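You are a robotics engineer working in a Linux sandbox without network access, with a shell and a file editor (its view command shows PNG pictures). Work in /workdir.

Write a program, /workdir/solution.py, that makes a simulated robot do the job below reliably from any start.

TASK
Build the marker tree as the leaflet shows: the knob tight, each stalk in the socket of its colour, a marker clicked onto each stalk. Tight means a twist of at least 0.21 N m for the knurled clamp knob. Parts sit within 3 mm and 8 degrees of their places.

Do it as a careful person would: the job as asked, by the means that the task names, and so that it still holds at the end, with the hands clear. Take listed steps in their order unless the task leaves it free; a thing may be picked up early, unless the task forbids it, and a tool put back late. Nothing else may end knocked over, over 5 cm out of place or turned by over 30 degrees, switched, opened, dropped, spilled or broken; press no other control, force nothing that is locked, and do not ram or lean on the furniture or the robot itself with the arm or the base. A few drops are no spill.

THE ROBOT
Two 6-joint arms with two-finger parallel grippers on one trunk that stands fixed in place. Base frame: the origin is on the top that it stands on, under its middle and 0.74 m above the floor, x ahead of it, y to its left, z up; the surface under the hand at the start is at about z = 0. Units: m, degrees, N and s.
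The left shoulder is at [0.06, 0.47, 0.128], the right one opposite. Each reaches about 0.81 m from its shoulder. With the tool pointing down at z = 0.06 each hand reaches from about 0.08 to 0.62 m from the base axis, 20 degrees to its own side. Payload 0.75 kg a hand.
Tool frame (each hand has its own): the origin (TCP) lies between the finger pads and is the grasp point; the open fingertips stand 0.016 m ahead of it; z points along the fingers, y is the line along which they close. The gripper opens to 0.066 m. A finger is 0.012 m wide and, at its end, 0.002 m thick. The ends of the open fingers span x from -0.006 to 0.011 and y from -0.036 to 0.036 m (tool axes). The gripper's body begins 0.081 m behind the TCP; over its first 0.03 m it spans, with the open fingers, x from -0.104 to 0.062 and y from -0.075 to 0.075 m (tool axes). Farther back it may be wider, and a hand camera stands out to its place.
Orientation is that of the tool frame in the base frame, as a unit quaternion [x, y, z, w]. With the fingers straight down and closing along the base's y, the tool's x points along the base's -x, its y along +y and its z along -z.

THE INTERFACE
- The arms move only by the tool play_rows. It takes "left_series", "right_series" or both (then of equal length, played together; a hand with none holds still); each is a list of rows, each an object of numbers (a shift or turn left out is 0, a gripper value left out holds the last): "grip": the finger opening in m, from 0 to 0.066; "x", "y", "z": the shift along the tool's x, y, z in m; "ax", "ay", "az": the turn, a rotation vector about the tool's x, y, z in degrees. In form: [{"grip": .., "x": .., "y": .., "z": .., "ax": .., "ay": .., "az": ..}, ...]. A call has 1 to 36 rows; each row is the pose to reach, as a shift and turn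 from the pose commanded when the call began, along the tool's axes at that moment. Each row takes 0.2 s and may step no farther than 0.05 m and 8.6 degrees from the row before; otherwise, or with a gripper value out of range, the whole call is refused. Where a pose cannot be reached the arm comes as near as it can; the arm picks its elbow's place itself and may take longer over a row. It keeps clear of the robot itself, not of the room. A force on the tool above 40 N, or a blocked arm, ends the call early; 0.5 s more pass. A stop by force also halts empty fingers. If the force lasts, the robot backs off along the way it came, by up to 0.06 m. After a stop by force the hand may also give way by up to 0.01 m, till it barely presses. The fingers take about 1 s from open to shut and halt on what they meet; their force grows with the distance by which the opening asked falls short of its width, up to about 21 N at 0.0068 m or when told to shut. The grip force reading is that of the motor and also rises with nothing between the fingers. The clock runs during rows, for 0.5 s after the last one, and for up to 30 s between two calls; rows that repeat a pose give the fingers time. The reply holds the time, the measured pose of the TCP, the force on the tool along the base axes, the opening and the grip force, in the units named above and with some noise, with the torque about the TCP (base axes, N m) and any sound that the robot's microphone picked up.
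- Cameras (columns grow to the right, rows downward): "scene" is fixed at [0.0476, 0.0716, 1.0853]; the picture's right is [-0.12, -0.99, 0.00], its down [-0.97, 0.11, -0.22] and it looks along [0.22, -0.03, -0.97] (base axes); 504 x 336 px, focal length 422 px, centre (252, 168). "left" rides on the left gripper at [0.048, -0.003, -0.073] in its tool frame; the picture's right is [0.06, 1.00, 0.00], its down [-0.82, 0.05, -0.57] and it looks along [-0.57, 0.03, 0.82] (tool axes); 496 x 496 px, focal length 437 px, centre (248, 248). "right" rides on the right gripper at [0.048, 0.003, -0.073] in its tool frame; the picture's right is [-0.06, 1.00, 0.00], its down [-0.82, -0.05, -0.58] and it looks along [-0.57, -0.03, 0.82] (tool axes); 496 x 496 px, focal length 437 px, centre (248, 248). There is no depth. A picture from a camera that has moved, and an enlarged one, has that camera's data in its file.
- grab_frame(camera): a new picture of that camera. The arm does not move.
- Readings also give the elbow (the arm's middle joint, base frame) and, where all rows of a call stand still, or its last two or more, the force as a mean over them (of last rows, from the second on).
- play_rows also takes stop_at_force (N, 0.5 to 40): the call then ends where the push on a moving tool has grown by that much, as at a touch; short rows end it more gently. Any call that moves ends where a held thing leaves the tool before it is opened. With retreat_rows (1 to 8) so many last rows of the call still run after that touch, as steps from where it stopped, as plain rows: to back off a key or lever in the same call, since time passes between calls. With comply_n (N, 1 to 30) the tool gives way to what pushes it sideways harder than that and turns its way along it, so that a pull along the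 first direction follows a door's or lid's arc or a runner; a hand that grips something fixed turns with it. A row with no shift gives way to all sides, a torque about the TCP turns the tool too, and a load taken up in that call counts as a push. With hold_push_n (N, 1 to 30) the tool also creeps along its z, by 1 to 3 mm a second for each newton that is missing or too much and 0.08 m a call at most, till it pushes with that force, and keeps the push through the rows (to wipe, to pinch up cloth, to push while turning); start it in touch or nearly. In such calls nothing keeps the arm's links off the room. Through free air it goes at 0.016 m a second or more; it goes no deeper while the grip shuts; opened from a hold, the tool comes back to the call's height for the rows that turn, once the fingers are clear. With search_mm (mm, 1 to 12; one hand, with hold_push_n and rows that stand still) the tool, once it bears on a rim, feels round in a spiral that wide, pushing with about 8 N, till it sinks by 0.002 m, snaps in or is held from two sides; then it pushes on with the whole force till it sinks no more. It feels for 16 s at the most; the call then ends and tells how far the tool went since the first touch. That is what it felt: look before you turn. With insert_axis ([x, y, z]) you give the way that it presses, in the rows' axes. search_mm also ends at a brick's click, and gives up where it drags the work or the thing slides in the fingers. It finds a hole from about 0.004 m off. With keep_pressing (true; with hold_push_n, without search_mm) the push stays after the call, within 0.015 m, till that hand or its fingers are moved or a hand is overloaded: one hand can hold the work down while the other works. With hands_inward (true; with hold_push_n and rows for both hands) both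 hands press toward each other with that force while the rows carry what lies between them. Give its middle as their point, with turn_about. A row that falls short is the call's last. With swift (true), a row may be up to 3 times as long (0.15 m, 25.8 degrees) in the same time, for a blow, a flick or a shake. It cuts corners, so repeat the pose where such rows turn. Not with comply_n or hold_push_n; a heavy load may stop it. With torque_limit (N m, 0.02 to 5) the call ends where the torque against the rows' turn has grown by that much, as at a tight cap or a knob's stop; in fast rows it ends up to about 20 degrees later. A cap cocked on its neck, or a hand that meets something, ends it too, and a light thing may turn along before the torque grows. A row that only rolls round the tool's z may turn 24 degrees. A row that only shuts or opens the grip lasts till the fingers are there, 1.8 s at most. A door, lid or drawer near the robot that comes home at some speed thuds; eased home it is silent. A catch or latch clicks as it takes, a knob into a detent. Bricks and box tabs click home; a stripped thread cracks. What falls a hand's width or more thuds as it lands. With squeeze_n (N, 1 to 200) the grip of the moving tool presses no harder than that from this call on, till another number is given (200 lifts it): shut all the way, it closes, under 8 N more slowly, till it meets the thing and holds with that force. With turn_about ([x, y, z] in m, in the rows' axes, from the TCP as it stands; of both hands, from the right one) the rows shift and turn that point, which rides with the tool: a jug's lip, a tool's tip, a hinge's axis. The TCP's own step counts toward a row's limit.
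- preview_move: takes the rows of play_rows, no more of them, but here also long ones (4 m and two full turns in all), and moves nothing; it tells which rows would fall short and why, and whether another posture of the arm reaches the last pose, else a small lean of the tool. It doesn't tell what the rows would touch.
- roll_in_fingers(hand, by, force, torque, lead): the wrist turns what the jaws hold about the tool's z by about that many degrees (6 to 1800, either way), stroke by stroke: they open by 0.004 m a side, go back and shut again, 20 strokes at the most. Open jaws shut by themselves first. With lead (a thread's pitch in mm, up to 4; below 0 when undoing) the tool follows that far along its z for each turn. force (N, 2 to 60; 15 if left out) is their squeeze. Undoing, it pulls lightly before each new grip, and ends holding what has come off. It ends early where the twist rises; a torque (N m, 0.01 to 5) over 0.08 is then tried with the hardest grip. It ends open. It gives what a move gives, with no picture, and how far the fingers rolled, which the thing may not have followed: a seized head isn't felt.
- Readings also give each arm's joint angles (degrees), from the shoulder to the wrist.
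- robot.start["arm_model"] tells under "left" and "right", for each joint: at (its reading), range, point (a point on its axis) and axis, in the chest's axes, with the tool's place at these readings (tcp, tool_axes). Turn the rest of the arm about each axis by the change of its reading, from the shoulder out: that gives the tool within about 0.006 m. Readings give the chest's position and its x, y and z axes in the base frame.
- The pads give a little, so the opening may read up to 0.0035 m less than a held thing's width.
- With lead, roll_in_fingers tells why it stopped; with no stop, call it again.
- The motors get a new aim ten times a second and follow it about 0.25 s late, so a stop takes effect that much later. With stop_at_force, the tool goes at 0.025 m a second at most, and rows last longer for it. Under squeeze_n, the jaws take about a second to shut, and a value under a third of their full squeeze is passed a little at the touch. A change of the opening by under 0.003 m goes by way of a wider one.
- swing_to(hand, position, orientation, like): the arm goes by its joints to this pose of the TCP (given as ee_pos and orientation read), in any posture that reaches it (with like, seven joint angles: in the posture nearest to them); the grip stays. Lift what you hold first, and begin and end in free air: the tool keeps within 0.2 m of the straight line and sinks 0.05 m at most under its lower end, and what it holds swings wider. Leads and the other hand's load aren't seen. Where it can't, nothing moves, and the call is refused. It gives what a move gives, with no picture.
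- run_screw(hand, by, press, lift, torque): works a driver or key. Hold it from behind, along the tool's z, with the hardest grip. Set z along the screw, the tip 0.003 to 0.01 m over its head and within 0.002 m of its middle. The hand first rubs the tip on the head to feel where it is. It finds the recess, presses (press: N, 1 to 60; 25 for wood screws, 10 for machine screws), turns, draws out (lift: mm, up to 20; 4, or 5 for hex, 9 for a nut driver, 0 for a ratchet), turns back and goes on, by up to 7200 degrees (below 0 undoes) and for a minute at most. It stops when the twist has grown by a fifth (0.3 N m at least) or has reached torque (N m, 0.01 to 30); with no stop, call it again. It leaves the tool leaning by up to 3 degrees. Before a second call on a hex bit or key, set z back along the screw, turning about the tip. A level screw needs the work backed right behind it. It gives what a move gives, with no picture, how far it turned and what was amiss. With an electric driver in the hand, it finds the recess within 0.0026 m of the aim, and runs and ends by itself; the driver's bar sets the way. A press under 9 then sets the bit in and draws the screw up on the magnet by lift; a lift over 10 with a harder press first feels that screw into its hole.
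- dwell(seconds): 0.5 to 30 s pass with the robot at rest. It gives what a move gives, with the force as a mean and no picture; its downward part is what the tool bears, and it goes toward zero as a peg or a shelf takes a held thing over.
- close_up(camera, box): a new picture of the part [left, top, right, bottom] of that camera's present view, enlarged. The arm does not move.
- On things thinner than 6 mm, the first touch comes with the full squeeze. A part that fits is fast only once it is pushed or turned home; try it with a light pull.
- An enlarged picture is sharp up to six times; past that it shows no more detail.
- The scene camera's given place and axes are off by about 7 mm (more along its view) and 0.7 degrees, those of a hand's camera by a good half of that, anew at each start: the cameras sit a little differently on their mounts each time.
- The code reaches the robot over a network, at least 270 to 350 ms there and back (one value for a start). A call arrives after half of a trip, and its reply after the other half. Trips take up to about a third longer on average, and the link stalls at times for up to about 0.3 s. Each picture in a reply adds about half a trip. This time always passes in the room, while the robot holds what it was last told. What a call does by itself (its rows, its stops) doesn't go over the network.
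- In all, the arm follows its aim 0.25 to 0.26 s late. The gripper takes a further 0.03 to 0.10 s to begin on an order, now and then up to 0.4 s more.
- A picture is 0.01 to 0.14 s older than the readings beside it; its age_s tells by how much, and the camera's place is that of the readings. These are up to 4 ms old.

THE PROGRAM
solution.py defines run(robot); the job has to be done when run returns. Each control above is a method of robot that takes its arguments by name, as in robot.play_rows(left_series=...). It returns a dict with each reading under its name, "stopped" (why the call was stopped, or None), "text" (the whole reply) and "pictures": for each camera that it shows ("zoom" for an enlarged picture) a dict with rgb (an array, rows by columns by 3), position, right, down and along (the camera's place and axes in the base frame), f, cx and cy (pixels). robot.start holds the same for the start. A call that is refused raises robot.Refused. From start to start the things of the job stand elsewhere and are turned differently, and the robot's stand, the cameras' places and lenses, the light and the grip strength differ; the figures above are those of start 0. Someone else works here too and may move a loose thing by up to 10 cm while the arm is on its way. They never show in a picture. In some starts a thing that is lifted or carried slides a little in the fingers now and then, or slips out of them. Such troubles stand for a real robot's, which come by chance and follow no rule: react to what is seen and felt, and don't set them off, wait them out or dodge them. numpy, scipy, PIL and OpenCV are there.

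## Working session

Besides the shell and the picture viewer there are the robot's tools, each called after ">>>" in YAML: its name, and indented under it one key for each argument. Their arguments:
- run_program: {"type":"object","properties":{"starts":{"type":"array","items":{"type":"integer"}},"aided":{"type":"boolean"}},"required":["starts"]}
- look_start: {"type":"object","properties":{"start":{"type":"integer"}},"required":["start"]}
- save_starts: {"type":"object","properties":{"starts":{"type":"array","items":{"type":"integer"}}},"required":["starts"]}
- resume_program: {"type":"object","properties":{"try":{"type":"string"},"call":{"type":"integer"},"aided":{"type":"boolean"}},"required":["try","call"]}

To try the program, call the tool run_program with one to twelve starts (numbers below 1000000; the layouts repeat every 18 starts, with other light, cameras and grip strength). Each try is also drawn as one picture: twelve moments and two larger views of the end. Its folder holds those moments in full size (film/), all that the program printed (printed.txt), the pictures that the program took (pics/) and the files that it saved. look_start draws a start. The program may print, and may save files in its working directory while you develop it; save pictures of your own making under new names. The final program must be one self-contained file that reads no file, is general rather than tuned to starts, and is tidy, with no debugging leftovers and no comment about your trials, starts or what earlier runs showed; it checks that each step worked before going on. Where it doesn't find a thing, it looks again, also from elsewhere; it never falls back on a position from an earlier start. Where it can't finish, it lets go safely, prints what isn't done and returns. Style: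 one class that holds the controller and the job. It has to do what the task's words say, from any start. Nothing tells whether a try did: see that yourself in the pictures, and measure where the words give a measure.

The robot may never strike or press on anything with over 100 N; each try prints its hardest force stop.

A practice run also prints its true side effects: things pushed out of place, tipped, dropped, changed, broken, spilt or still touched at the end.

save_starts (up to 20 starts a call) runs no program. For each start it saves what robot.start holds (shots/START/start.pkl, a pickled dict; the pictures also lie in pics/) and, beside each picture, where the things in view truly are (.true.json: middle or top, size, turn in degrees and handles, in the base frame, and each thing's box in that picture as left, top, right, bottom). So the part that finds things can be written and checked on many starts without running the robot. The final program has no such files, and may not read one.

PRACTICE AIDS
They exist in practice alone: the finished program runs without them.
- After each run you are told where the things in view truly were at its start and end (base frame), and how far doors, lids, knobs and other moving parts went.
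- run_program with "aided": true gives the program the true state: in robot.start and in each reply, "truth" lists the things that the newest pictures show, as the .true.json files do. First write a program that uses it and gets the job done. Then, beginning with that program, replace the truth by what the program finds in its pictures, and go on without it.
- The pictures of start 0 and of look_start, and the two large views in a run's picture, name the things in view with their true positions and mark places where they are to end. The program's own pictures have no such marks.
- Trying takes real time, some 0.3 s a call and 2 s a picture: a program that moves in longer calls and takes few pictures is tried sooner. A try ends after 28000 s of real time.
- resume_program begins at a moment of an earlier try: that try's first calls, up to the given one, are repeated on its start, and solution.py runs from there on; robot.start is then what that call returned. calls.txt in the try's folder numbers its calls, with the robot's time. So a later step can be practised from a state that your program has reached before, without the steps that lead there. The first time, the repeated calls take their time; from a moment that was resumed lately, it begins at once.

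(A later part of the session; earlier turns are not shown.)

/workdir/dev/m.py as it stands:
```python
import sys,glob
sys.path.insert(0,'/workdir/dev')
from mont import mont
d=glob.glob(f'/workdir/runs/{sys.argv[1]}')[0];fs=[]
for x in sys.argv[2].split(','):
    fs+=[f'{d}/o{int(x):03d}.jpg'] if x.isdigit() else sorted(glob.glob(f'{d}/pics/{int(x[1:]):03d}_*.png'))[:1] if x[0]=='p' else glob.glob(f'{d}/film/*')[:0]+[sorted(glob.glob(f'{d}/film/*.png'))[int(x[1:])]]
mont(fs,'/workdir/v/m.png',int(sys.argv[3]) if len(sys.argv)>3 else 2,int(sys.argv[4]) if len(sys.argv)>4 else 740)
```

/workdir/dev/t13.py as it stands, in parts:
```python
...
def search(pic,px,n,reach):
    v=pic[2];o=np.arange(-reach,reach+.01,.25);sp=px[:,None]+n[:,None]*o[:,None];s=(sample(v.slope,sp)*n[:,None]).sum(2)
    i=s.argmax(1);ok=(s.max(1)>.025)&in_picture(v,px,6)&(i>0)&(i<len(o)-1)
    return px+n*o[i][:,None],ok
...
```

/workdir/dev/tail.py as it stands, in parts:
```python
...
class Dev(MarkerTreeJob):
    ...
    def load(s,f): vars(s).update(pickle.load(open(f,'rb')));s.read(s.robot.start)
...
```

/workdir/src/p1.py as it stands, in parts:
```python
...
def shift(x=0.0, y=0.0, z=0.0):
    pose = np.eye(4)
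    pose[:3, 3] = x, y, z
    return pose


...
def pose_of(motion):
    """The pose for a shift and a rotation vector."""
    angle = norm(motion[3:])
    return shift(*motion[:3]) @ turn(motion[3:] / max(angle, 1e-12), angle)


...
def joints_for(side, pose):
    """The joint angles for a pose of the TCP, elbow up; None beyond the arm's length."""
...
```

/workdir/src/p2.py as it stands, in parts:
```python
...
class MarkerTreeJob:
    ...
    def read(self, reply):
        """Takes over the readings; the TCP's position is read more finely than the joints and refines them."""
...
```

View /workdir/v/m.png

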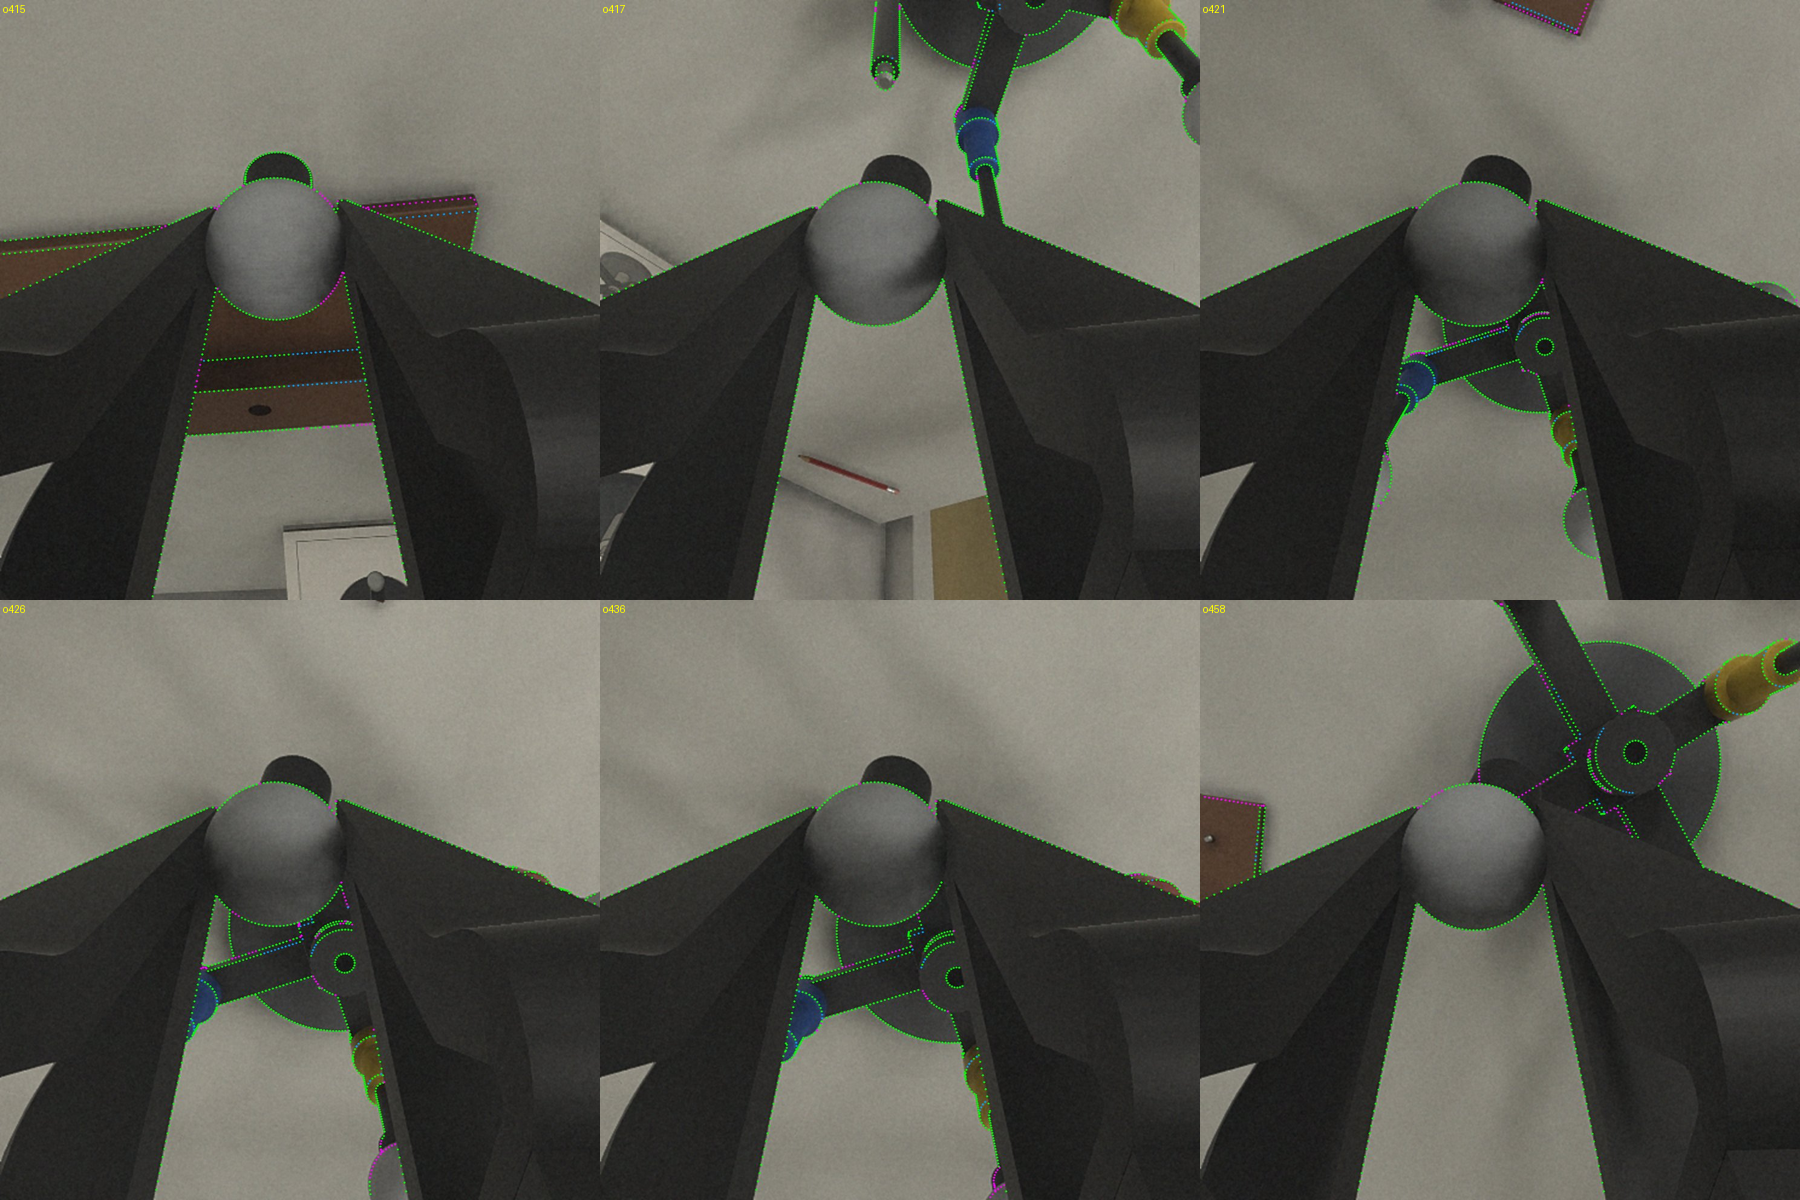

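```bash
cd /workdir; f=runs/027_start210/dev.txt; grep -E "REHEARSE" $f | cut -c1-150; n=$(grep -n "STEP the red stalk" $f | head -1 | cut -d: -f1); tail -n +$n $f | grep -E "STEP|FAIL|PLAN|GRASP|LINED|LOWERED|SEAT|find|heard|passed|stopped" | head -42 | cut -c1-150;  n=$(grep -n "STEP the yellow stalk" $f | head -1 | cut -d: -f1); tail -n +$n $f | grep -E "FAIL|LINED|steer|see . yellow|advance|move" | head -50 | cut -c1-170
```

```text
[34 t99 r245] REHEARSE 0 cro:2.3 was:4.4 kno:inf red:7.9 yel:5.3 blu:6.7 gre:5.6 thi:1.3 sec:1.3 fou:2.8 fir:inf
[34 t99 r281] REHEARSE 1 cro:2.3 was:4.4 kno:inf red:inf yel:7.0 blu:5.2 gre:5.6 thi:1.3 sec:1.4 fou:2.7 fir:4.6
[34 t99 r324] REHEARSE 2 cro:2.3 was:4.4 kno:inf red:8.0 yel:8.7 blu:7.0 gre:5.7 thi:1.3 sec:1.3 fou:2.9 fir:3.8
[34 t99 r368] REHEARSE 3 cro:2.9 was:4.4 kno:inf red:4.6 yel:6.6 blu:inf gre:5.6 thi:1.3 sec:1.9 fou:2.9 fir:5.2
[201 t497 r864] STEP the red stalk in its socket
[201 t497 r864] PLAN red right 7.9 tilt 45 [ 266.7 -211.     6.4]
[213 t528 r891] GRASP open 13.4 [ 1.1  1.   0.3 -0.1 -0.   0.2]
[228 t562 r939] LINED True [-0.3 -0.1 18.4 -0.1 -1.   0.3] open 13.4 lead 3.3
[230 t565 r942] LOWERED [-0.6  3.3 15.8  0.6 -1.5  1.1] open 13.4 [-0.7, 3.4, 8.0]
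[231 t565 r943] FAIL the red stalk did not go home
[233 t569 r949] STEP the red stalk in its socket
[241 t583 r967] LINED True [-0.6  0.3 17.  -0.   0.1 -0.1] open 13.2 lead 2.6
[246 t590 r977] LOWERED [-1.   2.   1.   0.8  0.1 -0. ] open 13.2 [1.3, 1.3, 7.4]
[250 t596 r988] SEAT red [ 0.  -0.1  0.1  1.6  0.  -0. ]
[250 t596 r988] STEP the yellow stalk in its socket
[250 t596 r989] PLAN yellow right 8.5 tilt 45 [ 265.9 -158.7    6.5]
[260 t621 r1016] GRASP open 13.4 [1.3 0.1 0.6 0.1 0.1 0.2]
[273 t647 r1050] LINED False [ 1.5  3.8 32.7 -0.6  0.5  0.1] open 13.7 lead 21.5
[273 t647 r1050] FAIL the yellow stalk is held up on its way down
[274 t647 r1051] STEP the yellow stalk in its socket
[282 t668 r1080] LINED True [-0.4  0.3  6.3  0.1 -0.1 -0. ] open 13.4 lead 2.6
[286 t674 r1086] LOWERED [ 1.2  0.6 -1.4  0.1 -0.3 -0.2] open 13.4 [-0.7, 1.2, 10.9]
[289 t678 r1091] FAIL the yellow stalk has to be taken anew
[291 t684 r1094] STEP the blue stalk in its socket
[291 t684 r1094] PLAN blue right 6.7 tilt 35 [ 265.2 -262.4    6.5]
[301 t708 r1118] GRASP open 13.4 [ 0.2 -0.2  0.2 -0.4  0.1 -0.1]
[313 t731 r1150] LINED True [-0.5  0.  19.5  0.1  0.5 -0.1] open 13.4 lead 2.8
[315 t734 r1154] LOWERED [-1.5  3.2 17.2  1.3  0.5  0.2] open 13.4 [5.2, 13.5, 2.2]
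[316 t734 r1156] FAIL the blue stalk did not go home
[318 t738 r1162] STEP the blue stalk in its socket
[328 t753 r1182] LINED True [ 0.2  0.9 16.7 -0.5 -0.4  0.2] open 13.4 lead 2.9
[334 t761 r1198] LOWERED [ 0.9  1.8 -0.3  0.1 -1.   0.5] open 13.4 [1.7, 4.4, 10.2]
[338 t766 r1207] SEAT blue [-0.1 -0.1  0.1 -0.2  1.   0. ]
[338 t766 r1207] STEP the green stalk in its socket
[338 t766 r1209] PLAN green left 5.7 tilt 25 [ 265.8 -105.9    6.4]
[348 t797 r1237] GRASP open 13.4 [ 0.7 -0.4 -0.3 -0.1 -0.1  0.2]
[358 t814 r1260] LINED True [ 0.7  0.5 18.3  0.   0.   0.1] open 13.4 lead 1.8
[364 t822 r1277] LOWERED [ 0.1 -1.3 -0.1 -0.4 -0.3  0.2] open 13.4 [-2.9, 4.3, 13.6]
[368 t828 r1292] SEAT green [-0.4 -0.   0.2  0.1  1.1 -0. ]
[368 t828 r1292] STEP the yellow stalk in its socket
[368 t828 r1301] FAIL no hand can bring the yellow stalk to its seat
[370 t840 r1309] STEP the yellow stalk in its socket
[370 t840 r1325] FAIL no hand can bring the yellow stalk to its seat
[372 t850 r1332] STEP the yellow stalk in its socket
[372 t850 r1340] FAIL no hand can bring the yellow stalk to its seat
[374 t861 r1347] STEP the yellow stalk in its socket
[252 t608 r1000] move r 4 q [  31.6   29.8   78.8   34.   101.1 -136. ] err [ 0.18 -0.02  0.    0.43 -0.18 -0.  ] [-1.   2.4  0.7]
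[254 t610 r1003]   see r yellow True sup 0.61 chi 4 [ 0.  -0.8 -1.2  0.1 -0.4 -0. ] [ 265.7 -158.7    6.5]
[254 t610 r1003]   see r yellow True sup 0.60 chi 6 [-0.6 -2.6 -2.  -0.1 -0.2  0.8] [ 262.8 -157.9    6.5]
[255 t614 r1006] move r 1 q [  36.2   28.7   91.7   35.8   89.5 -138.5] err [ 0.14 -0.04  0.31  0.39 -0.11 -0.24] [-2.1  1.  -0.2]
[256 t614 r1008]   see r yellow True sup 0.70 chi 6 [-0.6 -1.1  0.1  0.3  0.  -0. ] [ 265.6 -158.5    6.4]
[257 t617 r1011] move r 3 q [  38.2   28.5   95.8   36.7   85.  -139.4] err [-0.06 -0.01 -0.23 -0.06  0.19 -0.09] [0.9 0.1 1. ]
[258 t617 r1012]   see r yellow True sup 0.72 chi 3 [-0.2 -0.3  0.3  0.1 -0.  -0. ] [ 265.6 -158.6    6.4]
[259 t620 r1014] steer [-4.   0.7 -4.  -0.2 -0.1  0.1] -> [ 0.3 -0.1 -1.3 -0.1 -0.  -0.2]
[261 t624 r1020] move r 6 q [  38.7   25.4   95.1   36.8   87.8 -137.2] err [-0.02  0.14 -0.04  0.57 -0.1   0.08] [-0.1  1.8  0.1]
[262 t624 r1022]   see r yellow True sup 0.68 chi 0 [-0.3 -0.4 -0.1 -0.5  0.2  0. ] [ 264.5 -156.2   34.5]
[262 t624 r1022]   see r yellow True sup 0.68 chi 0 [-0.3 -0.5 -0.1 -0.6  0.2  0. ] [ 264.4 -156.2   34.5]
[263 t634 r1031] move r 3 q [71.8 60.7 14.4  3.8 58.2 -3.9] err [ 0.24  2.18 -2.92 -0.03  1.82  0.18] [ -3.1   0.7 -10.1]
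[264 t634 r1033]   see r yellow True sup 0.88 chi 1 [ 0.1  0.3 -0.   0.3 -0.1 -0. ] [276.  219.6 105.1]
[265 t636 r1036] move r 2 q [71.9 55.  30.5  4.  47.5 -4.2] err [-0.1   0.61 -0.6  -0.19  0.64  0.02] [ 1.4 -0.7 -4.8]
[266 t636 r1037]   see r yellow True sup 0.90 chi 0 [-0. -0. -0. -0.  0.  0.] [279.4 214.8  78.5]
[267 t638 r1039] steer [-1.6  2.3 -3.4  1.  -0.1  0.1] -> [-2.3 -1.6 -5.9 -0.5  0.2  0.1]
[268 t640 r1041] steer [-2.3 -1.6 -4.8 -0.5  0.2  0.1] -> [-0.2  4.1  0.3  3.2 -0.9 -0.2]
[269 t640 r1042]   see r yellow True sup 0.89 chi 0 [-0. -0. -0. -0.  0.  0.] [277.7 213.2  74.3]
[270 t643 r1045] steer [ 0.6  5.2 -0.   3.3 -1.  -0.2] -> [ 0.2  4.5 -5.2  3.3 -0.8 -0.4]
[271 t644 r1046] steer [ 0.3  4.5 -3.9  3.3 -0.8 -0.4] -> [ 1.4 -1.3 -5.1  1.7 -1.8  0.4]
[272 t646 r1048] steer [ 1.4 -1.3 -4.5  1.7 -1.8  0.4] -> [ 1.1 -0.9  0.3  2.1 -1.9  0.4]
[273 t647 r1050] steer [ 1.1 -0.9 -1.4  2.1 -1.9  0.4] -> [ -1.4  -3.7 -14.2   0.6  -0.5  -0.1]
[273 t647 r1050] LINED False [ 1.5  3.8 32.7 -0.6  0.5  0.1] open 13.7 lead 21.5
[273 t647 r1050] FAIL the yellow stalk is held up on its way down
[274 t647 r1051]   see r yellow True sup 0.76 chi 0 [-0.  -0.   0.  -0.1  0.  -0. ] [278.5 217.5  83.4]
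[274 t647 r1051]   see r yellow True sup 0.86 chi 0 [-0.6 -2.2  0.1 -4.   1.2  0. ] [279.1 219.7  83.4]
[276 t661 r1068] move r 4 q [ 31.7  31.6  79.8 -25.7  97.2 139. ] err [ 0.16 -0.49  0.73 -0.42 -0.47  0.35] [-0.8 -0.8  0.8]
[277 t661 r1070]   see r yellow True sup 0.85 chi 0 [ 0.   0.1  0.   0.1 -0.1  0. ] [ 439.1 -342.1   46.3]
[278 t664 r1073] move r 3 q [ 31.8  34.4  81.5 -25.4  93.4 141. ] err [ 0.01 -0.01  0.15 -1.05 -0.14 -0.29] [ 2.  -2.5  0.8]
[279 t664 r1074]   see r yellow True sup 0.84 chi 0 [ 0.  0.  0.  0. -0.  0.] [ 442.1 -343.2   14.6]
[279 t664 r1074]   see r yellow True sup 0.85 chi 0 [ 0.1  0.2 -0.   0.4 -0.2 -0. ] [ 442.2 -343.    14.6]
[280 t666 r1076] steer [-2.1  3.2 -6.4  0.8  0.2 -0.8] -> [ 0.8  1.3  0.6  0.3 -0.1  0.1]
[281 t668 r1078] steer [ 0.8  1.3 -2.5  0.3 -0.1  0.1] -> [ 0.1 -0.6 -1.  -0.2  0.   0.1]
[282 t668 r1079]   see r yellow True sup 0.83 chi 0 [ 0.  0.  0. -0. -0.  0.] [ 439.6 -339.7    6.3]
[282 t668 r1080]   see r yellow True sup 0.84 chi 0 [ 0.   0.  -0.   0.1 -0.1 -0. ] [ 439.6 -339.7    6.3]
[282 t668 r1080] LINED True [-0.4  0.3  6.3  0.1 -0.1 -0. ] open 13.4 lead 2.6
[283 t670 r1081] advance -4.280349942262497 [ 0.5  0.3 -4.2] [-1.0, -1.9, 2.1]
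[284 t671 r1083] advance -3.5 [ 0.8  0.2 -3.2] [0.3, 0.5, 4.0]
[285 t673 r1084] advance -3.5 [-0.  -0.1 -0.2] [-1.1, -0.2, 8.1]
[286 t674 r1086] advance -3.5 [ 0.1 -0.1 -0.1] [-0.7, 1.2, 10.9]
[288 t678 r1089] move r 5 q [ 34.   37.6  72.9 -24.4  98.8 140.7] err [-0.01  0.04 -0.22 -0.74  0.12  0.03] [ 2.1 -1.4  1.6]
[289 t678 r1091]   see r yellow True sup 0.89 chi 6 [-0.3 -0.4 -1.3  0.2  0.4 -0. ] [ 441.6 -340.    -0.2]
[289 t678 r1091] FAIL the yellow stalk has to be taken anew
[291 t684 r1094] move r 5 q [ 36.1  40.2  61.1 -25.  107.9 138.5] err [-0.01 -0.04  0.24 -0.21 -0.34  0.12] [ 0.6 -0.6 -0.8]
[293 t697 r1105] move r 4 q [ 61.5  18.2  90.9 -14.4  99.8 152. ] err [-0.1  -0.01  0.08 -0.05 -0.38 -0.05] [ 1.1  0.2 -0.8]
[296 t701 r1110] move r 1 q [ 58.7  17.3 104.4 -15.4  87.1 153.2] err [-0.08 -0.35  0.49 -0.17 -0.3   0.01] [ 0.  -1.8  0.1]
[298 t704 r1113] move r 3 q [ 57.8  17.6 108.6 -16.   82.5 153.8] err [ 0.14 -0.26  0.2   0.13 -0.3  -0.01] [-0.9  0.7  0.2]
[300 t707 r1116] steer [ 1.5 -2.7 -3.9 -0.2  0.  -0.3] -> [-0.2 -0.1 -0.7  0.  -0.3  0.3]
[302 t711 r1120] move r 6 q [ 57.3  14.9 107.4 -15.8  86.6 152.4] err [-0.02  0.01 -0.12 -0.31  0.02  0.13] [1.4 0.  0.6]
[304 t720 r1133] move r 3 q [67.7 48.1 34.7 -4.2 60.8  8.9] err [ 0.02  0.39 -0.69 -0.42  0.55  0.01] [ 1.1 -0.3 -0.6]
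```

```bash
cd /workdir; cat > dev/s3.py <<'P'
import re,glob,numpy as np
rows=[]
for f in sorted(glob.glob('/workdir/runs/02[1-9]_start*/dev.txt')+glob.glob('/workdir/runs/03*_start*/dev.txt')):
    q=[];st=[];step=None
    for l in open(f):
        if 'STEP' in l: step=l.split('STEP ')[1].strip();q=[];st=[];lined=None
        elif '] move' in l:
            m=re.search(r'q \[([^\]]*)\] err \[([^\]]*)\]',l);q.append((np.array(m[1].split(),float),np.array(m[2].split(),float)))
            if lined is None: st=[]
        elif '] steer' in l and lined is None:
            st.append(np.array(re.search(r'-> \[([^\]]*)\]',l)[1].replace('-',' -').split(),float))
        elif 'LINED' in l and lined is None and len(q)>1:
            lined=dict(f=f.split('/')[3],step=step,hov=q[-2][0][2],el=q[-1][0][2],q5=q[-1][0][4],n=len(st),rms=np.sqrt(np.mean([s[:3]@s[:3] for s in st])) if st else 0,ok=None,herr=q[-2][1][2]);rows.append(lined)
        elif 'FAIL' in l and step and lined and lined['ok'] is None: lined['ok']=False
        elif 'SEAT' in l and step and lined and lined['ok'] is None: lined['ok']='None' not in l
for kind in('cross on','washer','knob','stalk in','a marker'):
    r=[x for x in rows if kind in x['step'] and x['ok'] is not None]
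    print(kind,end=': ')
    for a,b in((0,32),(32,38),(38,45),(45,60),(60,90),(90,120),(120,180)):
        s=[x for x in r if a<=x['el']<b]
        if s: print(f"[{a}-{b}] {sum(x['ok'] for x in s)}/{len(s)} n{np.mean([x['n'] for x in s]):.1f} rms{np.mean([x['rms'] for x in s]):.1f}",end='; ')
    print()
for x in sorted(rows,key=lambda x:x['el'])[:14]: print(x['f'],x['step'][:22],'hov %.0f (err %.1f) el %.0f n %d rms %.1f'%(x['hov'],x['herr'],x['el'],x['n'],x['rms']),x['ok'])
P
python3 dev/s3.py
```

```text
Traceback (most recent call last):
  File "/workdir/dev/s3.py", line 9, in <module>
    if lined is None: st=[]
       ^^^^^
NameError: name 'lined' is not defined
```

```bash
cd /workdir; sed -i 's/q=\[\];st=\[\];step=None/q=[];st=[];step=None;lined=None/' dev/s3.py; python3 dev/s3.py
```

```text
cross on: [0-32] 1/2 n5.5 rms2.3; [32-38] 2/3 n6.3 rms4.3; [38-45] 3/3 n4.3 rms2.2; [45-60] 4/5 n6.4 rms2.0; [60-90] 20/22 n4.6 rms1.6; [90-120] 3/3 n5.3 rms1.5; 
washer: [38-45] 1/1 n3.0 rms4.2; [45-60] 7/8 n3.1 rms2.0; [60-90] 17/19 n3.2 rms1.5; [90-120] 7/7 n3.1 rms1.3; 
knob: [45-60] 1/1 n2.0 rms1.9; [60-90] 25/26 n2.8 rms1.4; [90-120] 5/5 n2.2 rms1.2; 
stalk in: [0-32] 0/1 n6.0 rms7.7; [32-38] 5/7 n4.3 rms2.1; [38-45] 6/10 n4.0 rms2.6; [45-60] 14/17 n3.4 rms2.1; [60-90] 48/60 n3.2 rms1.8; [90-120] 33/37 n3.7 rms2.0; [120-180] 1/1 n3.0 rms1.1; 
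a marker: [38-45] 2/2 n2.5 rms1.9; [45-60] 20/21 n4.0 rms2.2; [60-90] 43/47 n3.1 rms1.5; [90-120] 28/29 n3.4 rms1.2; [120-180] 1/1 n3.0 rms0.5; 
027_start210 the yellow stalk in it hov 14 (err -2.9) el 30 n 6 rms 7.7 False
027_start203 the cross on the foot hov 28 (err -0.8) el 31 n 5 rms 2.4 False
027_start203 the cross on the foot hov 27 (err -1.3) el 31 n 6 rms 2.2 True
022_start41 the cross on the foot hov 27 (err 1.3) el 32 n 7 rms 5.2 True
022_start41 the cross on the foot hov 29 (err 1.1) el 32 n 6 rms 4.2 False
021_start27 the yellow stalk in it hov 24 (err 2.0) el 34 n 5 rms 2.1 True
021_start25 the blue stalk in its  hov 30 (err 0.1) el 34 n 1 rms 1.7 True
027_start206 the cross on the foot hov 38 (err -1.3) el 34 n 6 rms 3.5 True
022_start29 the yellow stalk in it hov 18 (err 2.8) el 35 n 5 rms 2.2 False
027_start203 the red stalk in its s hov 28 (err -0.2) el 35 n 3 rms 1.7 True
021_start30 the yellow stalk in it hov 28 (err 2.2) el 35 n 5 rms 2.9 True
022_start34 the blue stalk in its  hov 23 (err -0.3) el 36 n 5 rms 1.2 False
022_start34 the blue stalk in its  hov 29 (err 1.5) el 37 n 6 rms 2.6 True
027_start203 the washer on the stud hov 33 (err 1.0) el 40 n 3 rms 4.2 True
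```

```bash
cd /workdir; export OMP_NUM_THREADS=1 OPENBLAS_NUM_THREADS=1 PYTHONPATH=$PYTHONPATH:/workdir/dev; python3 - <<'P'
import pickle,numpy as np
np.set_printoptions(precision=1,suppress=True,linewidth=200)
L=pickle.load(open('runs/027_start210/log.pkl','rb'))
for n in range(263,275):
    c,kw,r=L[n]
    rows=kw.get('right_series')
    print(n,c,'t%.1f'%r['t'],np.delete(r['right_joint angles'],2),np.array(r['right_ee_pos'])*1000,r['right_force'],len(rows) if rows else '',np.array(list(rows[-1].values()))*[1e3,1e3,1e3,1,1,1] if rows else '',[l for l in r['text'].split('\n') if not l.startswith(('left','right','chest','t:'))])
P
```

```text
263 play_rows t633.5 [72.  62.9 11.5  3.8 60.  -3.7] [273.1 224.1 152.6] [-0.1, 1.7, -2.6] 27 [-121.6 -359.    21.    61.4   -0.8   63.1] []Traceback (most recent call last):
  File "<stdin>", line 7, in <module>
KeyError: 't'
```

```bash
cd /workdir; export OMP_NUM_THREADS=1 OPENBLAS_NUM_THREADS=1 PYTHONPATH=$PYTHONPATH:/workdir/dev; python3 - <<'P'
import pickle,numpy as np
exec(open('src/p1.py').read())
np.set_printoptions(precision=1,suppress=True,linewidth=200)
L=pickle.load(open('runs/027_start210/log.pkl','rb'))
aim=None
for n in range(1,275):
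    c,kw,r=L[n]
    if c=='swing_to' and kw['hand']=='right':
        aim=shift(*np.multiply(kw['position'],1000));aim[:3,:3]=Rotation.from_quat(kw['orientation']).as_matrix()
    rows=kw.get('right_series')
    if rows:
        v=np.array([rows[-1].get(k,0) for k in('x','y','z','ax','ay','az')])*[1e3,1e3,1e3,1,1,1];aim=aim@pose_of(v)
        if n>=261: print(n,'t%.1f'%r['t'],'read',np.delete(r['right_joint angles'],2),'aim',joints_for('right',aim),np.array(r['right_ee_pos'])*1000,aim[:3,3],r['right_force'],len(rows))
P
```

```text
261 t624.2 read [  38.7   25.6   95.    37.4   87.7 -137.1] aim [  38.9   24.2   94.7   37.6   88.  -137.1] [ 270.9 -145.4   79.2] [ 271.3 -142.9   90. ] [0.3, 1.5, -2.2] 10
263 t633.5 read [72.  62.9 11.5  3.8 60.  -3.7] aim [71.9 59.  14.   3.8 57.9 -3.8] [273.1 224.1 152.6] [274.4 223.7 188.5] [-0.1, 1.7, -2.6] 27
265 t636.3 read [71.8 55.7 29.9  3.8 48.1 -4.2] aim [71.7 52.4 30.5  3.7 46.9 -4.3] [277.5 221.6 133.6] [279.2 221.7 173.2] [5.8, 18.7, 0.2] 4
267 t638.5 read [71.7 55.1 31.7  4.1 45.7 -4.4] aim [71.7 52.  32.   4.3 45.2 -4.3] [278.2 223.5 133.2] [278.3 223.2 170.3] [6.6, 17.2, 0.7] 2
268 t640.1 read [71.7 59.9 21.6  3.9 54.9 -4.3] aim [71.7 59.  19.7  4.3 55.6 -4.3] [276.4 220.9 127.7] [276.3 222.4 150.5] [1.6, 6.1, 0.8] 3
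270 t642.7 read [71.7 62.1 16.4  3.9 58.  -4.4] aim [71.7 61.7 14.3  4.4 58.6 -4.6] [276.2 221.7 131.4] [275.7 223.3 149.5] [-1.9, -8.2, -0.1] 3
271 t644.1 read [71.7 62.7 15.5  4.6 56.9 -3.2] aim [71.7 62.2 14.3  4.4 56.8 -2.4] [275.9 226.  132.8] [277.3 227.5 147.5] [-1.1, -3.4, 1.2] 3
272 t645.7 read [71.7 64.4 13.   4.5 58.2 -3.1] aim [71.7 62.3 12.5  4.5 58.  -3.3] [276.1 225.8 127.9] [276.7 226.9 157.9] [0.5, 1.0, -1.2] 2
273 t647.0 read [71.7 61.8 16.4  4.3 55.5 -4.1] aim [71.7 61.3 14.5  4.3 57.  -4.3] [277.7 227.4 140.9] [277.2 226.4 156.7] [-1.5, -2.3, -0.1] 1
```

```bash
cd /workdir; for s in 200 206; do f=runs/027_start$s/dev.txt; n=$(grep -n "STEP the washer" $f | head -1 | cut -d: -f1); head -n $n $f | grep -E "STEP|FAIL|PLAN|GRASP|LINED|LOWERED|SEAT|heard|passed|left the|find . cross" | cut -c1-150; done; f=runs/027_start207/dev.txt; grep -B8 -m1 "FAIL a straight" $f | cut -c1-150; grep -A3 "STEP the red" $f | head -3 | cut -c1-150;  grep -B12 -A25 -m1 "FAIL the yellow stalk is not" $f | grep -vE "see . (rack|cross|knob|washer|red|blue|green)" | cut -c1-150
```

```text
[14 t13 r98]   find s cross True [177.8 222.3   0. ] tilt 0 sup 0.82
[31 t91 r209] STEP the cross on the foot
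[35 t103 r412] PLAN cross left 36.7 tilt 0 [182.5 227.9   0. ]
[45 t156 r445] GRASP open 17.5 [-0.1 -0.7 -1.2  0.2 -0.2 -0.2]
[48 t163 r453] play_rows stopped in row 13 (left hand): the held thing left the tool; the commanded pose is now the measured one stopped in row 13 (le
[59 t193 r496] SEAT cross None
[59 t193 r496] FAIL the cross is not on its seat
[61 t201 r501] STEP the cross on the foot
[63 t206 r508]   find l cross True [207.1 168.   -0.8] tilt 0 sup 0.80
[63 t206 r509] PLAN cross left 36.7 tilt 0 [207.1 168.   -0.8]
[72 t222 r526] GRASP open 17.5 [-1.4  0.8 -0.5 -0.2 -0.5 -0.2]
[75 t229 r533] play_rows stopped in row 8 (left hand): the held thing left the tool; the commanded pose is now the measured one stopped in row 8 (left
[86 t257 r574] SEAT cross None
[86 t257 r574] FAIL the cross is not on its seat
[88 t265 r578] STEP the cross on the foot
[90 t270 r585]   find l cross True [208.9 154.4  -1. ] tilt 0 sup 0.79
[90 t270 r586] PLAN cross left 36.7 tilt 0 [208.9 154.4  -1. ]
[99 t287 r602] GRASP open 17.5 [-0.2 -0.4 -0.   0.   0.   0.1]
[111 t308 r628] LINED True [ 0.2  0.5 10.6  0.3 -0.5 -0.4] open 17.5 lead 2.7
[116 t314 r636] LOWERED [ 0.1 -0.6 -0.2 -0.2 -0.5 -0.4] open 17.5 [0.6, -0.4, 14.1]
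[120 t319 r643] SEAT cross [ 0.3 -0.1  0.3  0.4 -0.2 -0. ]
[120 t319 r643] STEP the washer on the stud
[14 t10 r50]   find s cross True [177.  231.8  -0. ] tilt 0 sup 0.84
[32 t101 r204] STEP the cross on the foot
[36 t113 r343] PLAN cross left 31.9 tilt 0 [176.9 230.1  -0.5]
[47 t166 r383] GRASP open 17.5 [-0.6 -0.8 -0.5 -0.   0.2  0.1]
[50 t173 r395] play_rows stopped in row 11 (left hand): the held thing left the tool; the commanded pose is now the measured one stopped in row 11 (le
[61 t209 r468] SEAT cross None
[61 t209 r468] FAIL the cross is not on its seat
[63 t217 r474] STEP the cross on the foot
[65 t221 r481]   find l cross True [190.4 146.5  -1. ] tilt 0 sup 0.84
[65 t221 r483] PLAN cross left 31.9 tilt 0 [190.4 146.5  -1. ]
[76 t242 r505] GRASP open 17.5 [ 1.7 -0.5 -0.6  0.1  0.5  0.6]
[90 t272 r542] LINED True [ 0.2  0.4  5.9  0.1 -0.  -0.1] open 17.5 lead 1.6
[94 t277 r547] LOWERED [ 0.3  0.2  0.1 -0.5 -0.4 -0.2] open 17.5 [2.0, -8.2, 10.8]
[98 t282 r554] SEAT cross [-0.2  0.   0.   0.1  0.3 -0.3]
[98 t282 r554] STEP the washer on the stud
[241 t536 r917]   see l red True sup 0.87 chi 4 [ 0.4  0.4 -0.1  0.   0.  -0. ] [ 228.1 -146.1    6.1]
[241 t536 r917]   see l blue True sup 0.97 chi 3 [ 0.1  0.  -0.4 -0.   0.1  0. ] [ 241.2 -196.3    6.5]
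[241 t536 r917]   see l rack True sup 0.96 chi 0 [-0.  0. -0.  0.  0. -0.] [ 190.1 -128.4   -0.1]
[241 t536 r917]   see l yellow True sup 0.78 chi 2 [ 0.1 -0.   0.1 -0.1  0.  -0. ] [215.2 -95.1   6.3]
[242 t539 r919] steer [ 0.1  0.2 -6.4  0.3 -0.1 -0.2] -> [ 0.4 -1.1  2.3 -0.2 -0.1  0.1]
[243 t540 r919] steer [ 0.4 -1.1  2.3 -0.2 -0.1  0.1] -> [ 0.7 -2.2  2.8 -0.6 -0.2  0.1]
[244 t541 r920] steer [ 0.7 -2.2  2.8 -0.6 -0.2  0.1] -> [-0.6  1.2 -0.8  0.4  0.2  0. ]
[245 t543 r921] GRASP open 13.5 [ 1.5  0.   1.3  0.1  0.4 -0.1]
[245 t543 r921] FAIL a straight move leads out of reach
[234 t521 r902] STEP the red stalk in its socket
[234 t521 r902] MARK 234
[234 t521 r902] PLAN red left 5.9 tilt 15 [ 227.9 -144.4    6.4]
[415 t851 r1381]   see l fourth marker True sup 0.99 chi 4 [0.4 0.1 0.4 0.  0.  0. ] [299.1  57.4  -0.2]
[416 t853 r1382] steer [ 1.9 -1.9 -2.5 -0.5 -0.   0.2] -> [ 1.5 -0.1  2.1 -0.1 -0.1  0.1]
[417 t854 r1383] steer [ 1.5 -0.1  2.1 -0.1 -0.1  0.1] -> [-0.1  0.   2.  -0.1  0.2  0.3]
[418 t855 r1384] steer [-0.1  0.   2.  -0.1  0.2  0.3] -> [-0.2  0.1  2.  -0.1  0.2  0.3]
[419 t857 r1386] GRASP open 23.0 [ 0.2  0.3 -1.9 -0.2  0.4  0. ]
[420 t860 r1388] move l 6 q [ 69.2  28.2  88.  -29.1  67.8  96.6] err [ 0.05 -0.28  0.21 -0.45 -0.19  0.08] [0.8 0.  1.8]
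[421 t860 r1390]   see l fourth marker True sup 0.98 chi 0 [ 0.1  0.1 -0.   0.3 -1.  -0. ] [300.2  57.3  29.9]
[422 t866 r1398] move l 3 q [52.5  1.6 94.2  2.5 64.  -9.1] err [ 0.13  0.52 -0.31  0.21  0.19  0.04] [-0.6 -2.  -2.1]
[423 t866 r1399]   see l fourth marker True sup 0.88 chi 1 [-0. -0. -0.  0.  0.  0.] [315.4 109.  189.4]
[423 t866 r1400]   see l yellow False sup 0.00 chi 0 [ 0.  0.  0. -0. -0. -0.] [314.5 112.8  56.3]
[423 t866 r1400]   see l yellow False sup 0.00 chi 0 [ 0.  0.  0. -0. -0. -0.] [314.5 112.8  56.3]
[423 t866 r1414]   find l foot False
[423 t866 r1414] FAIL the yellow stalk is not where it was
[424 t876 r1423] move l 4 q [52.6  1.9 86.5  2.5 71.7 -8.6] err [ 0.02  0.24 -0.17  0.34  0.11  0.19] [-0.6 -1.3 -0.9]
[425 t876 r1424]   see l fourth marker True sup 0.98 chi 0 [ 0.  0. -0.  0. -0.  0.] [314.5 107.8 228.4]
[425 t876 r1424] STEP a marker on the yellow stalk
[425 t876 r1424] MARK 425
[426 t882 r1431] move l 3 q [-30. -28. 105.   0. 100.   0.] err [ 0.6  -0.17  0.14  0.2   0.08  0.6 ] [ 0.5 -3.1 -0.1]
[436 t882 r1448]   find s foot True [302.3 164.9  -0. ] tilt 0 sup 0.93
[437 t898 r1459] move l 1 q [ 61.4   5.1  90.6 -19.4  72.   50.2] err [ 0.13  0.12 -0.21  0.01  0.02 -0.23] [-0.4 -1.3  0.3]
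[438 t898 r1460]   see l fourth marker True sup 0.97 chi 0 [-0. -0.  0. -0. -0. -0.] [315.  112.4 188.1]
[438 t898 r1461]   see l second marker True sup 0.90 chi 5 [-0.6 -0.9  1.9 -0.8 -0.  -0.1] [384.1 185.2 118. ]
[438 t898 r1461]   see l yellow True sup 0.84 chi 0 [ 0.1  0.1  0.2 -0.3  0.   0. ] [314.8 113.9  54.1]
[439 t901 r1464] move l 3 q [ 61.5   6.2  95.2 -20.5  66.8  52.3] err [-0.11 -0.04 -0.28  0.37 -0.05 -0.49] [ 0.3 -1.1  1.6]
[440 t901 r1466]   see l fourth marker True sup 0.97 chi 0 [-0. -0.  0. -0. -0. -0.] [315.4 112.  157.7]
[440 t901 r1466]   see l yellow True sup 0.92 chi 5 [ 0.   0.2  0.8  0.2 -0.2 -0. ] [314.6 113.7  54.3]
[440 t901 r1466]   see l second marker True sup 0.96 chi 3 [-0.1  0.   0.  -0.2  0.2  0.1] [384.6 185.5 117.9]
[441 t904 r1469] steer [-0.1  1.1 -7.9 -0.   0.   0.3] -> [-0.5  0.5 -0.9  0.  -0.   0.3]
[442 t905 r1471] steer [-0.5  0.5 -4.   0.  -0.   0.3] -> [-0.5 -0.3 -0.8 -0.  -0.1 -0.6]
[443 t905 r1472]   see l fourth marker True sup 0.97 chi 0 [-0. -0.  0. -0.  0. -0.] [315.4 113.7 147. ]
[443 t905 r1472]   see l yellow True sup 0.97 chi 3 [-0.1 -0.2  0.4  0.1 -0.  -0. ] [314.6 113.4  54.5]
[443 t905 r1473]   see l second marker True sup 0.93 chi 3 [-0.1 -0.   0.1 -0.4  0.1  0.1] [384.6 185.4 117.9]
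```

```bash
cd /workdir; export OMP_NUM_THREADS=1 OPENBLAS_NUM_THREADS=1 PYTHONPATH=$PYTHONPATH:/workdir/dev; cat > dev/s4.py <<'P'
import pickle,glob,numpy as np,sys,os
np.set_printoptions(precision=0,suppress=True,linewidth=200)
for d in sorted(glob.glob('/workdir/runs/0[2-9]*_start*')):
    if d.split('/')[-1][:3] in('023','024','025','026') or not os.path.exists(d+'/dev.txt'): continue
    t=open(d+'/dev.txt').read()
    if 'left the tool' not in t: continue
    L=pickle.load(open(d+'/log.pkl','rb'))
    for n,(c,kw,r) in enumerate(L):
        if 'left the tool' in str(r.get('stopped')):
            side='left' if 'left_series' in kw else 'right'
            p=[x[2] for x in L[:n] if side+'_ee_pos' in x[2]][-1]
            print(d.split('/')[-1],n,r['stopped'][:17],'of',len(kw[side+'_series']),'from',np.array(p[side+'_ee_pos'])*1000,'at',np.array(r[side+'_ee_pos'])*1000,'w0 %.1f'%(p[side+'_gripper_width']*1000),'gf',p[side+'_grip_force'],'t %.0f'%r['t'],r.get('heard'))
P
python3 dev/s4.py
```

```text
020_start18 162 stopped in row 10 of 12 from [251. -48.  94.] at [227. -59.  92.] w0 28.0 gf 33.0 t 360 None
020_start19 184 stopped in row 14 of 16 from [306.  56.  97.] at [286.  40.  94.] w0 28.9 gf 26.2 t 407 None
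022_start31 73 stopped in row 10 of 10 from [331. 244.  17.] at [330. 244.  44.] w0 26.6 gf 33.2 t 215 None
022_start41 51 stopped in row 10 of 10 from [147. 314.  16.] at [148. 313.  45.] w0 17.4 gf 32.7 t 192 None
027_start200 48 stopped in row 13 of 26 from [192. 196.  44.] at [207.  90.  89.] w0 17.5 gf 31.0 t 163 None
027_start200 75 stopped in row 8  of 24 from [205. 133.  43.] at [210.  96. 114.] w0 17.5 gf 31.4 t 229 None
027_start206 50 stopped in row 11 of 18 from [159. 204.  43.] at [181.  14. 110.] w0 17.5 gf 32.7 t 173 None
```

```bash
cd /workdir; export OMP_NUM_THREADS=1 OPENBLAS_NUM_THREADS=1 PYTHONPATH=$PYTHONPATH:/workdir/dev; sed -n '/^\[423 /p' runs/027_start207/dev.txt | cut -c1-140; python3 dev/m.py 027_start207 423,425,438 3 560; cat dev/t20.py | head -30
```

```text
[423 t866 r1399]   see l fourth marker True sup 0.88 chi 1 [-0. -0. -0.  0.  0.  0.] [315.4 109.  189.4]
[423 t866 r1400]   see l yellow False sup 0.00 chi 0 [ 0.  0.  0. -0. -0. -0.] [314.5 112.8  56.3]
[423 t866 r1400]   see l yellow False sup 0.00 chi 0 [ 0.  0.  0. -0. -0. -0.] [314.5 112.8  56.3]
[423 t866 r1414]   find l foot False
[423 t866 r1414] FAIL the yellow stalk is not where it was
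exec(open('/workdir/dev/t0.py').read())
def load(run,n=None):
    f=sorted(glob.glob(f'/workdir/runs/{run}/m_*.pkl'))[-1] if n is None else f'/workdir/runs/{run}/m_{n:03d}.pkl'
    j=MarkerTreeJob.__new__(MarkerTreeJob);vars(j).update(pickle.load(open(f,'rb')))
    L=pickle.load(open(f'/workdir/runs/{run}/log.pkl','rb'));i=[k for k,x in enumerate(L) if x[0]=='grab_frame' and x[1]['camera']=='scene'][0]
    j.table_view=stitch(L[i-1:i+10]);return j
def feas(j,nm):
    here=j.place(nm);hand=HAND_BODY+finger_room(opening_for(nm));print(nm,here[:3,3],here[:3,2])
    for side in SIDES:
        ob=j.obstacles(side);out=[]
        for c,gs in grip_choices(nm,here,False):
            for g in gs:
                s=j.strain(side,here@g,hand,ob)
                if s<np.inf: out.append('%.0f/%.1f'%(angle_between(-g[:3,2],Z),s))
        print(side,out)
    sp=list(j.free_spots(nm));print(len(sp),[tuple(s[:2,3].astype(int).tolist()) for s in sp[:40:3]])
if __name__=='__main__' and sys.argv[0].endswith('t20.py'):
    feas(load('021_start25'),'second marker');j=load('021_start23');feas(j,'knob')
    print({n:j.place(n)[:3,3] for n in MODELS if j.known(n)})
```

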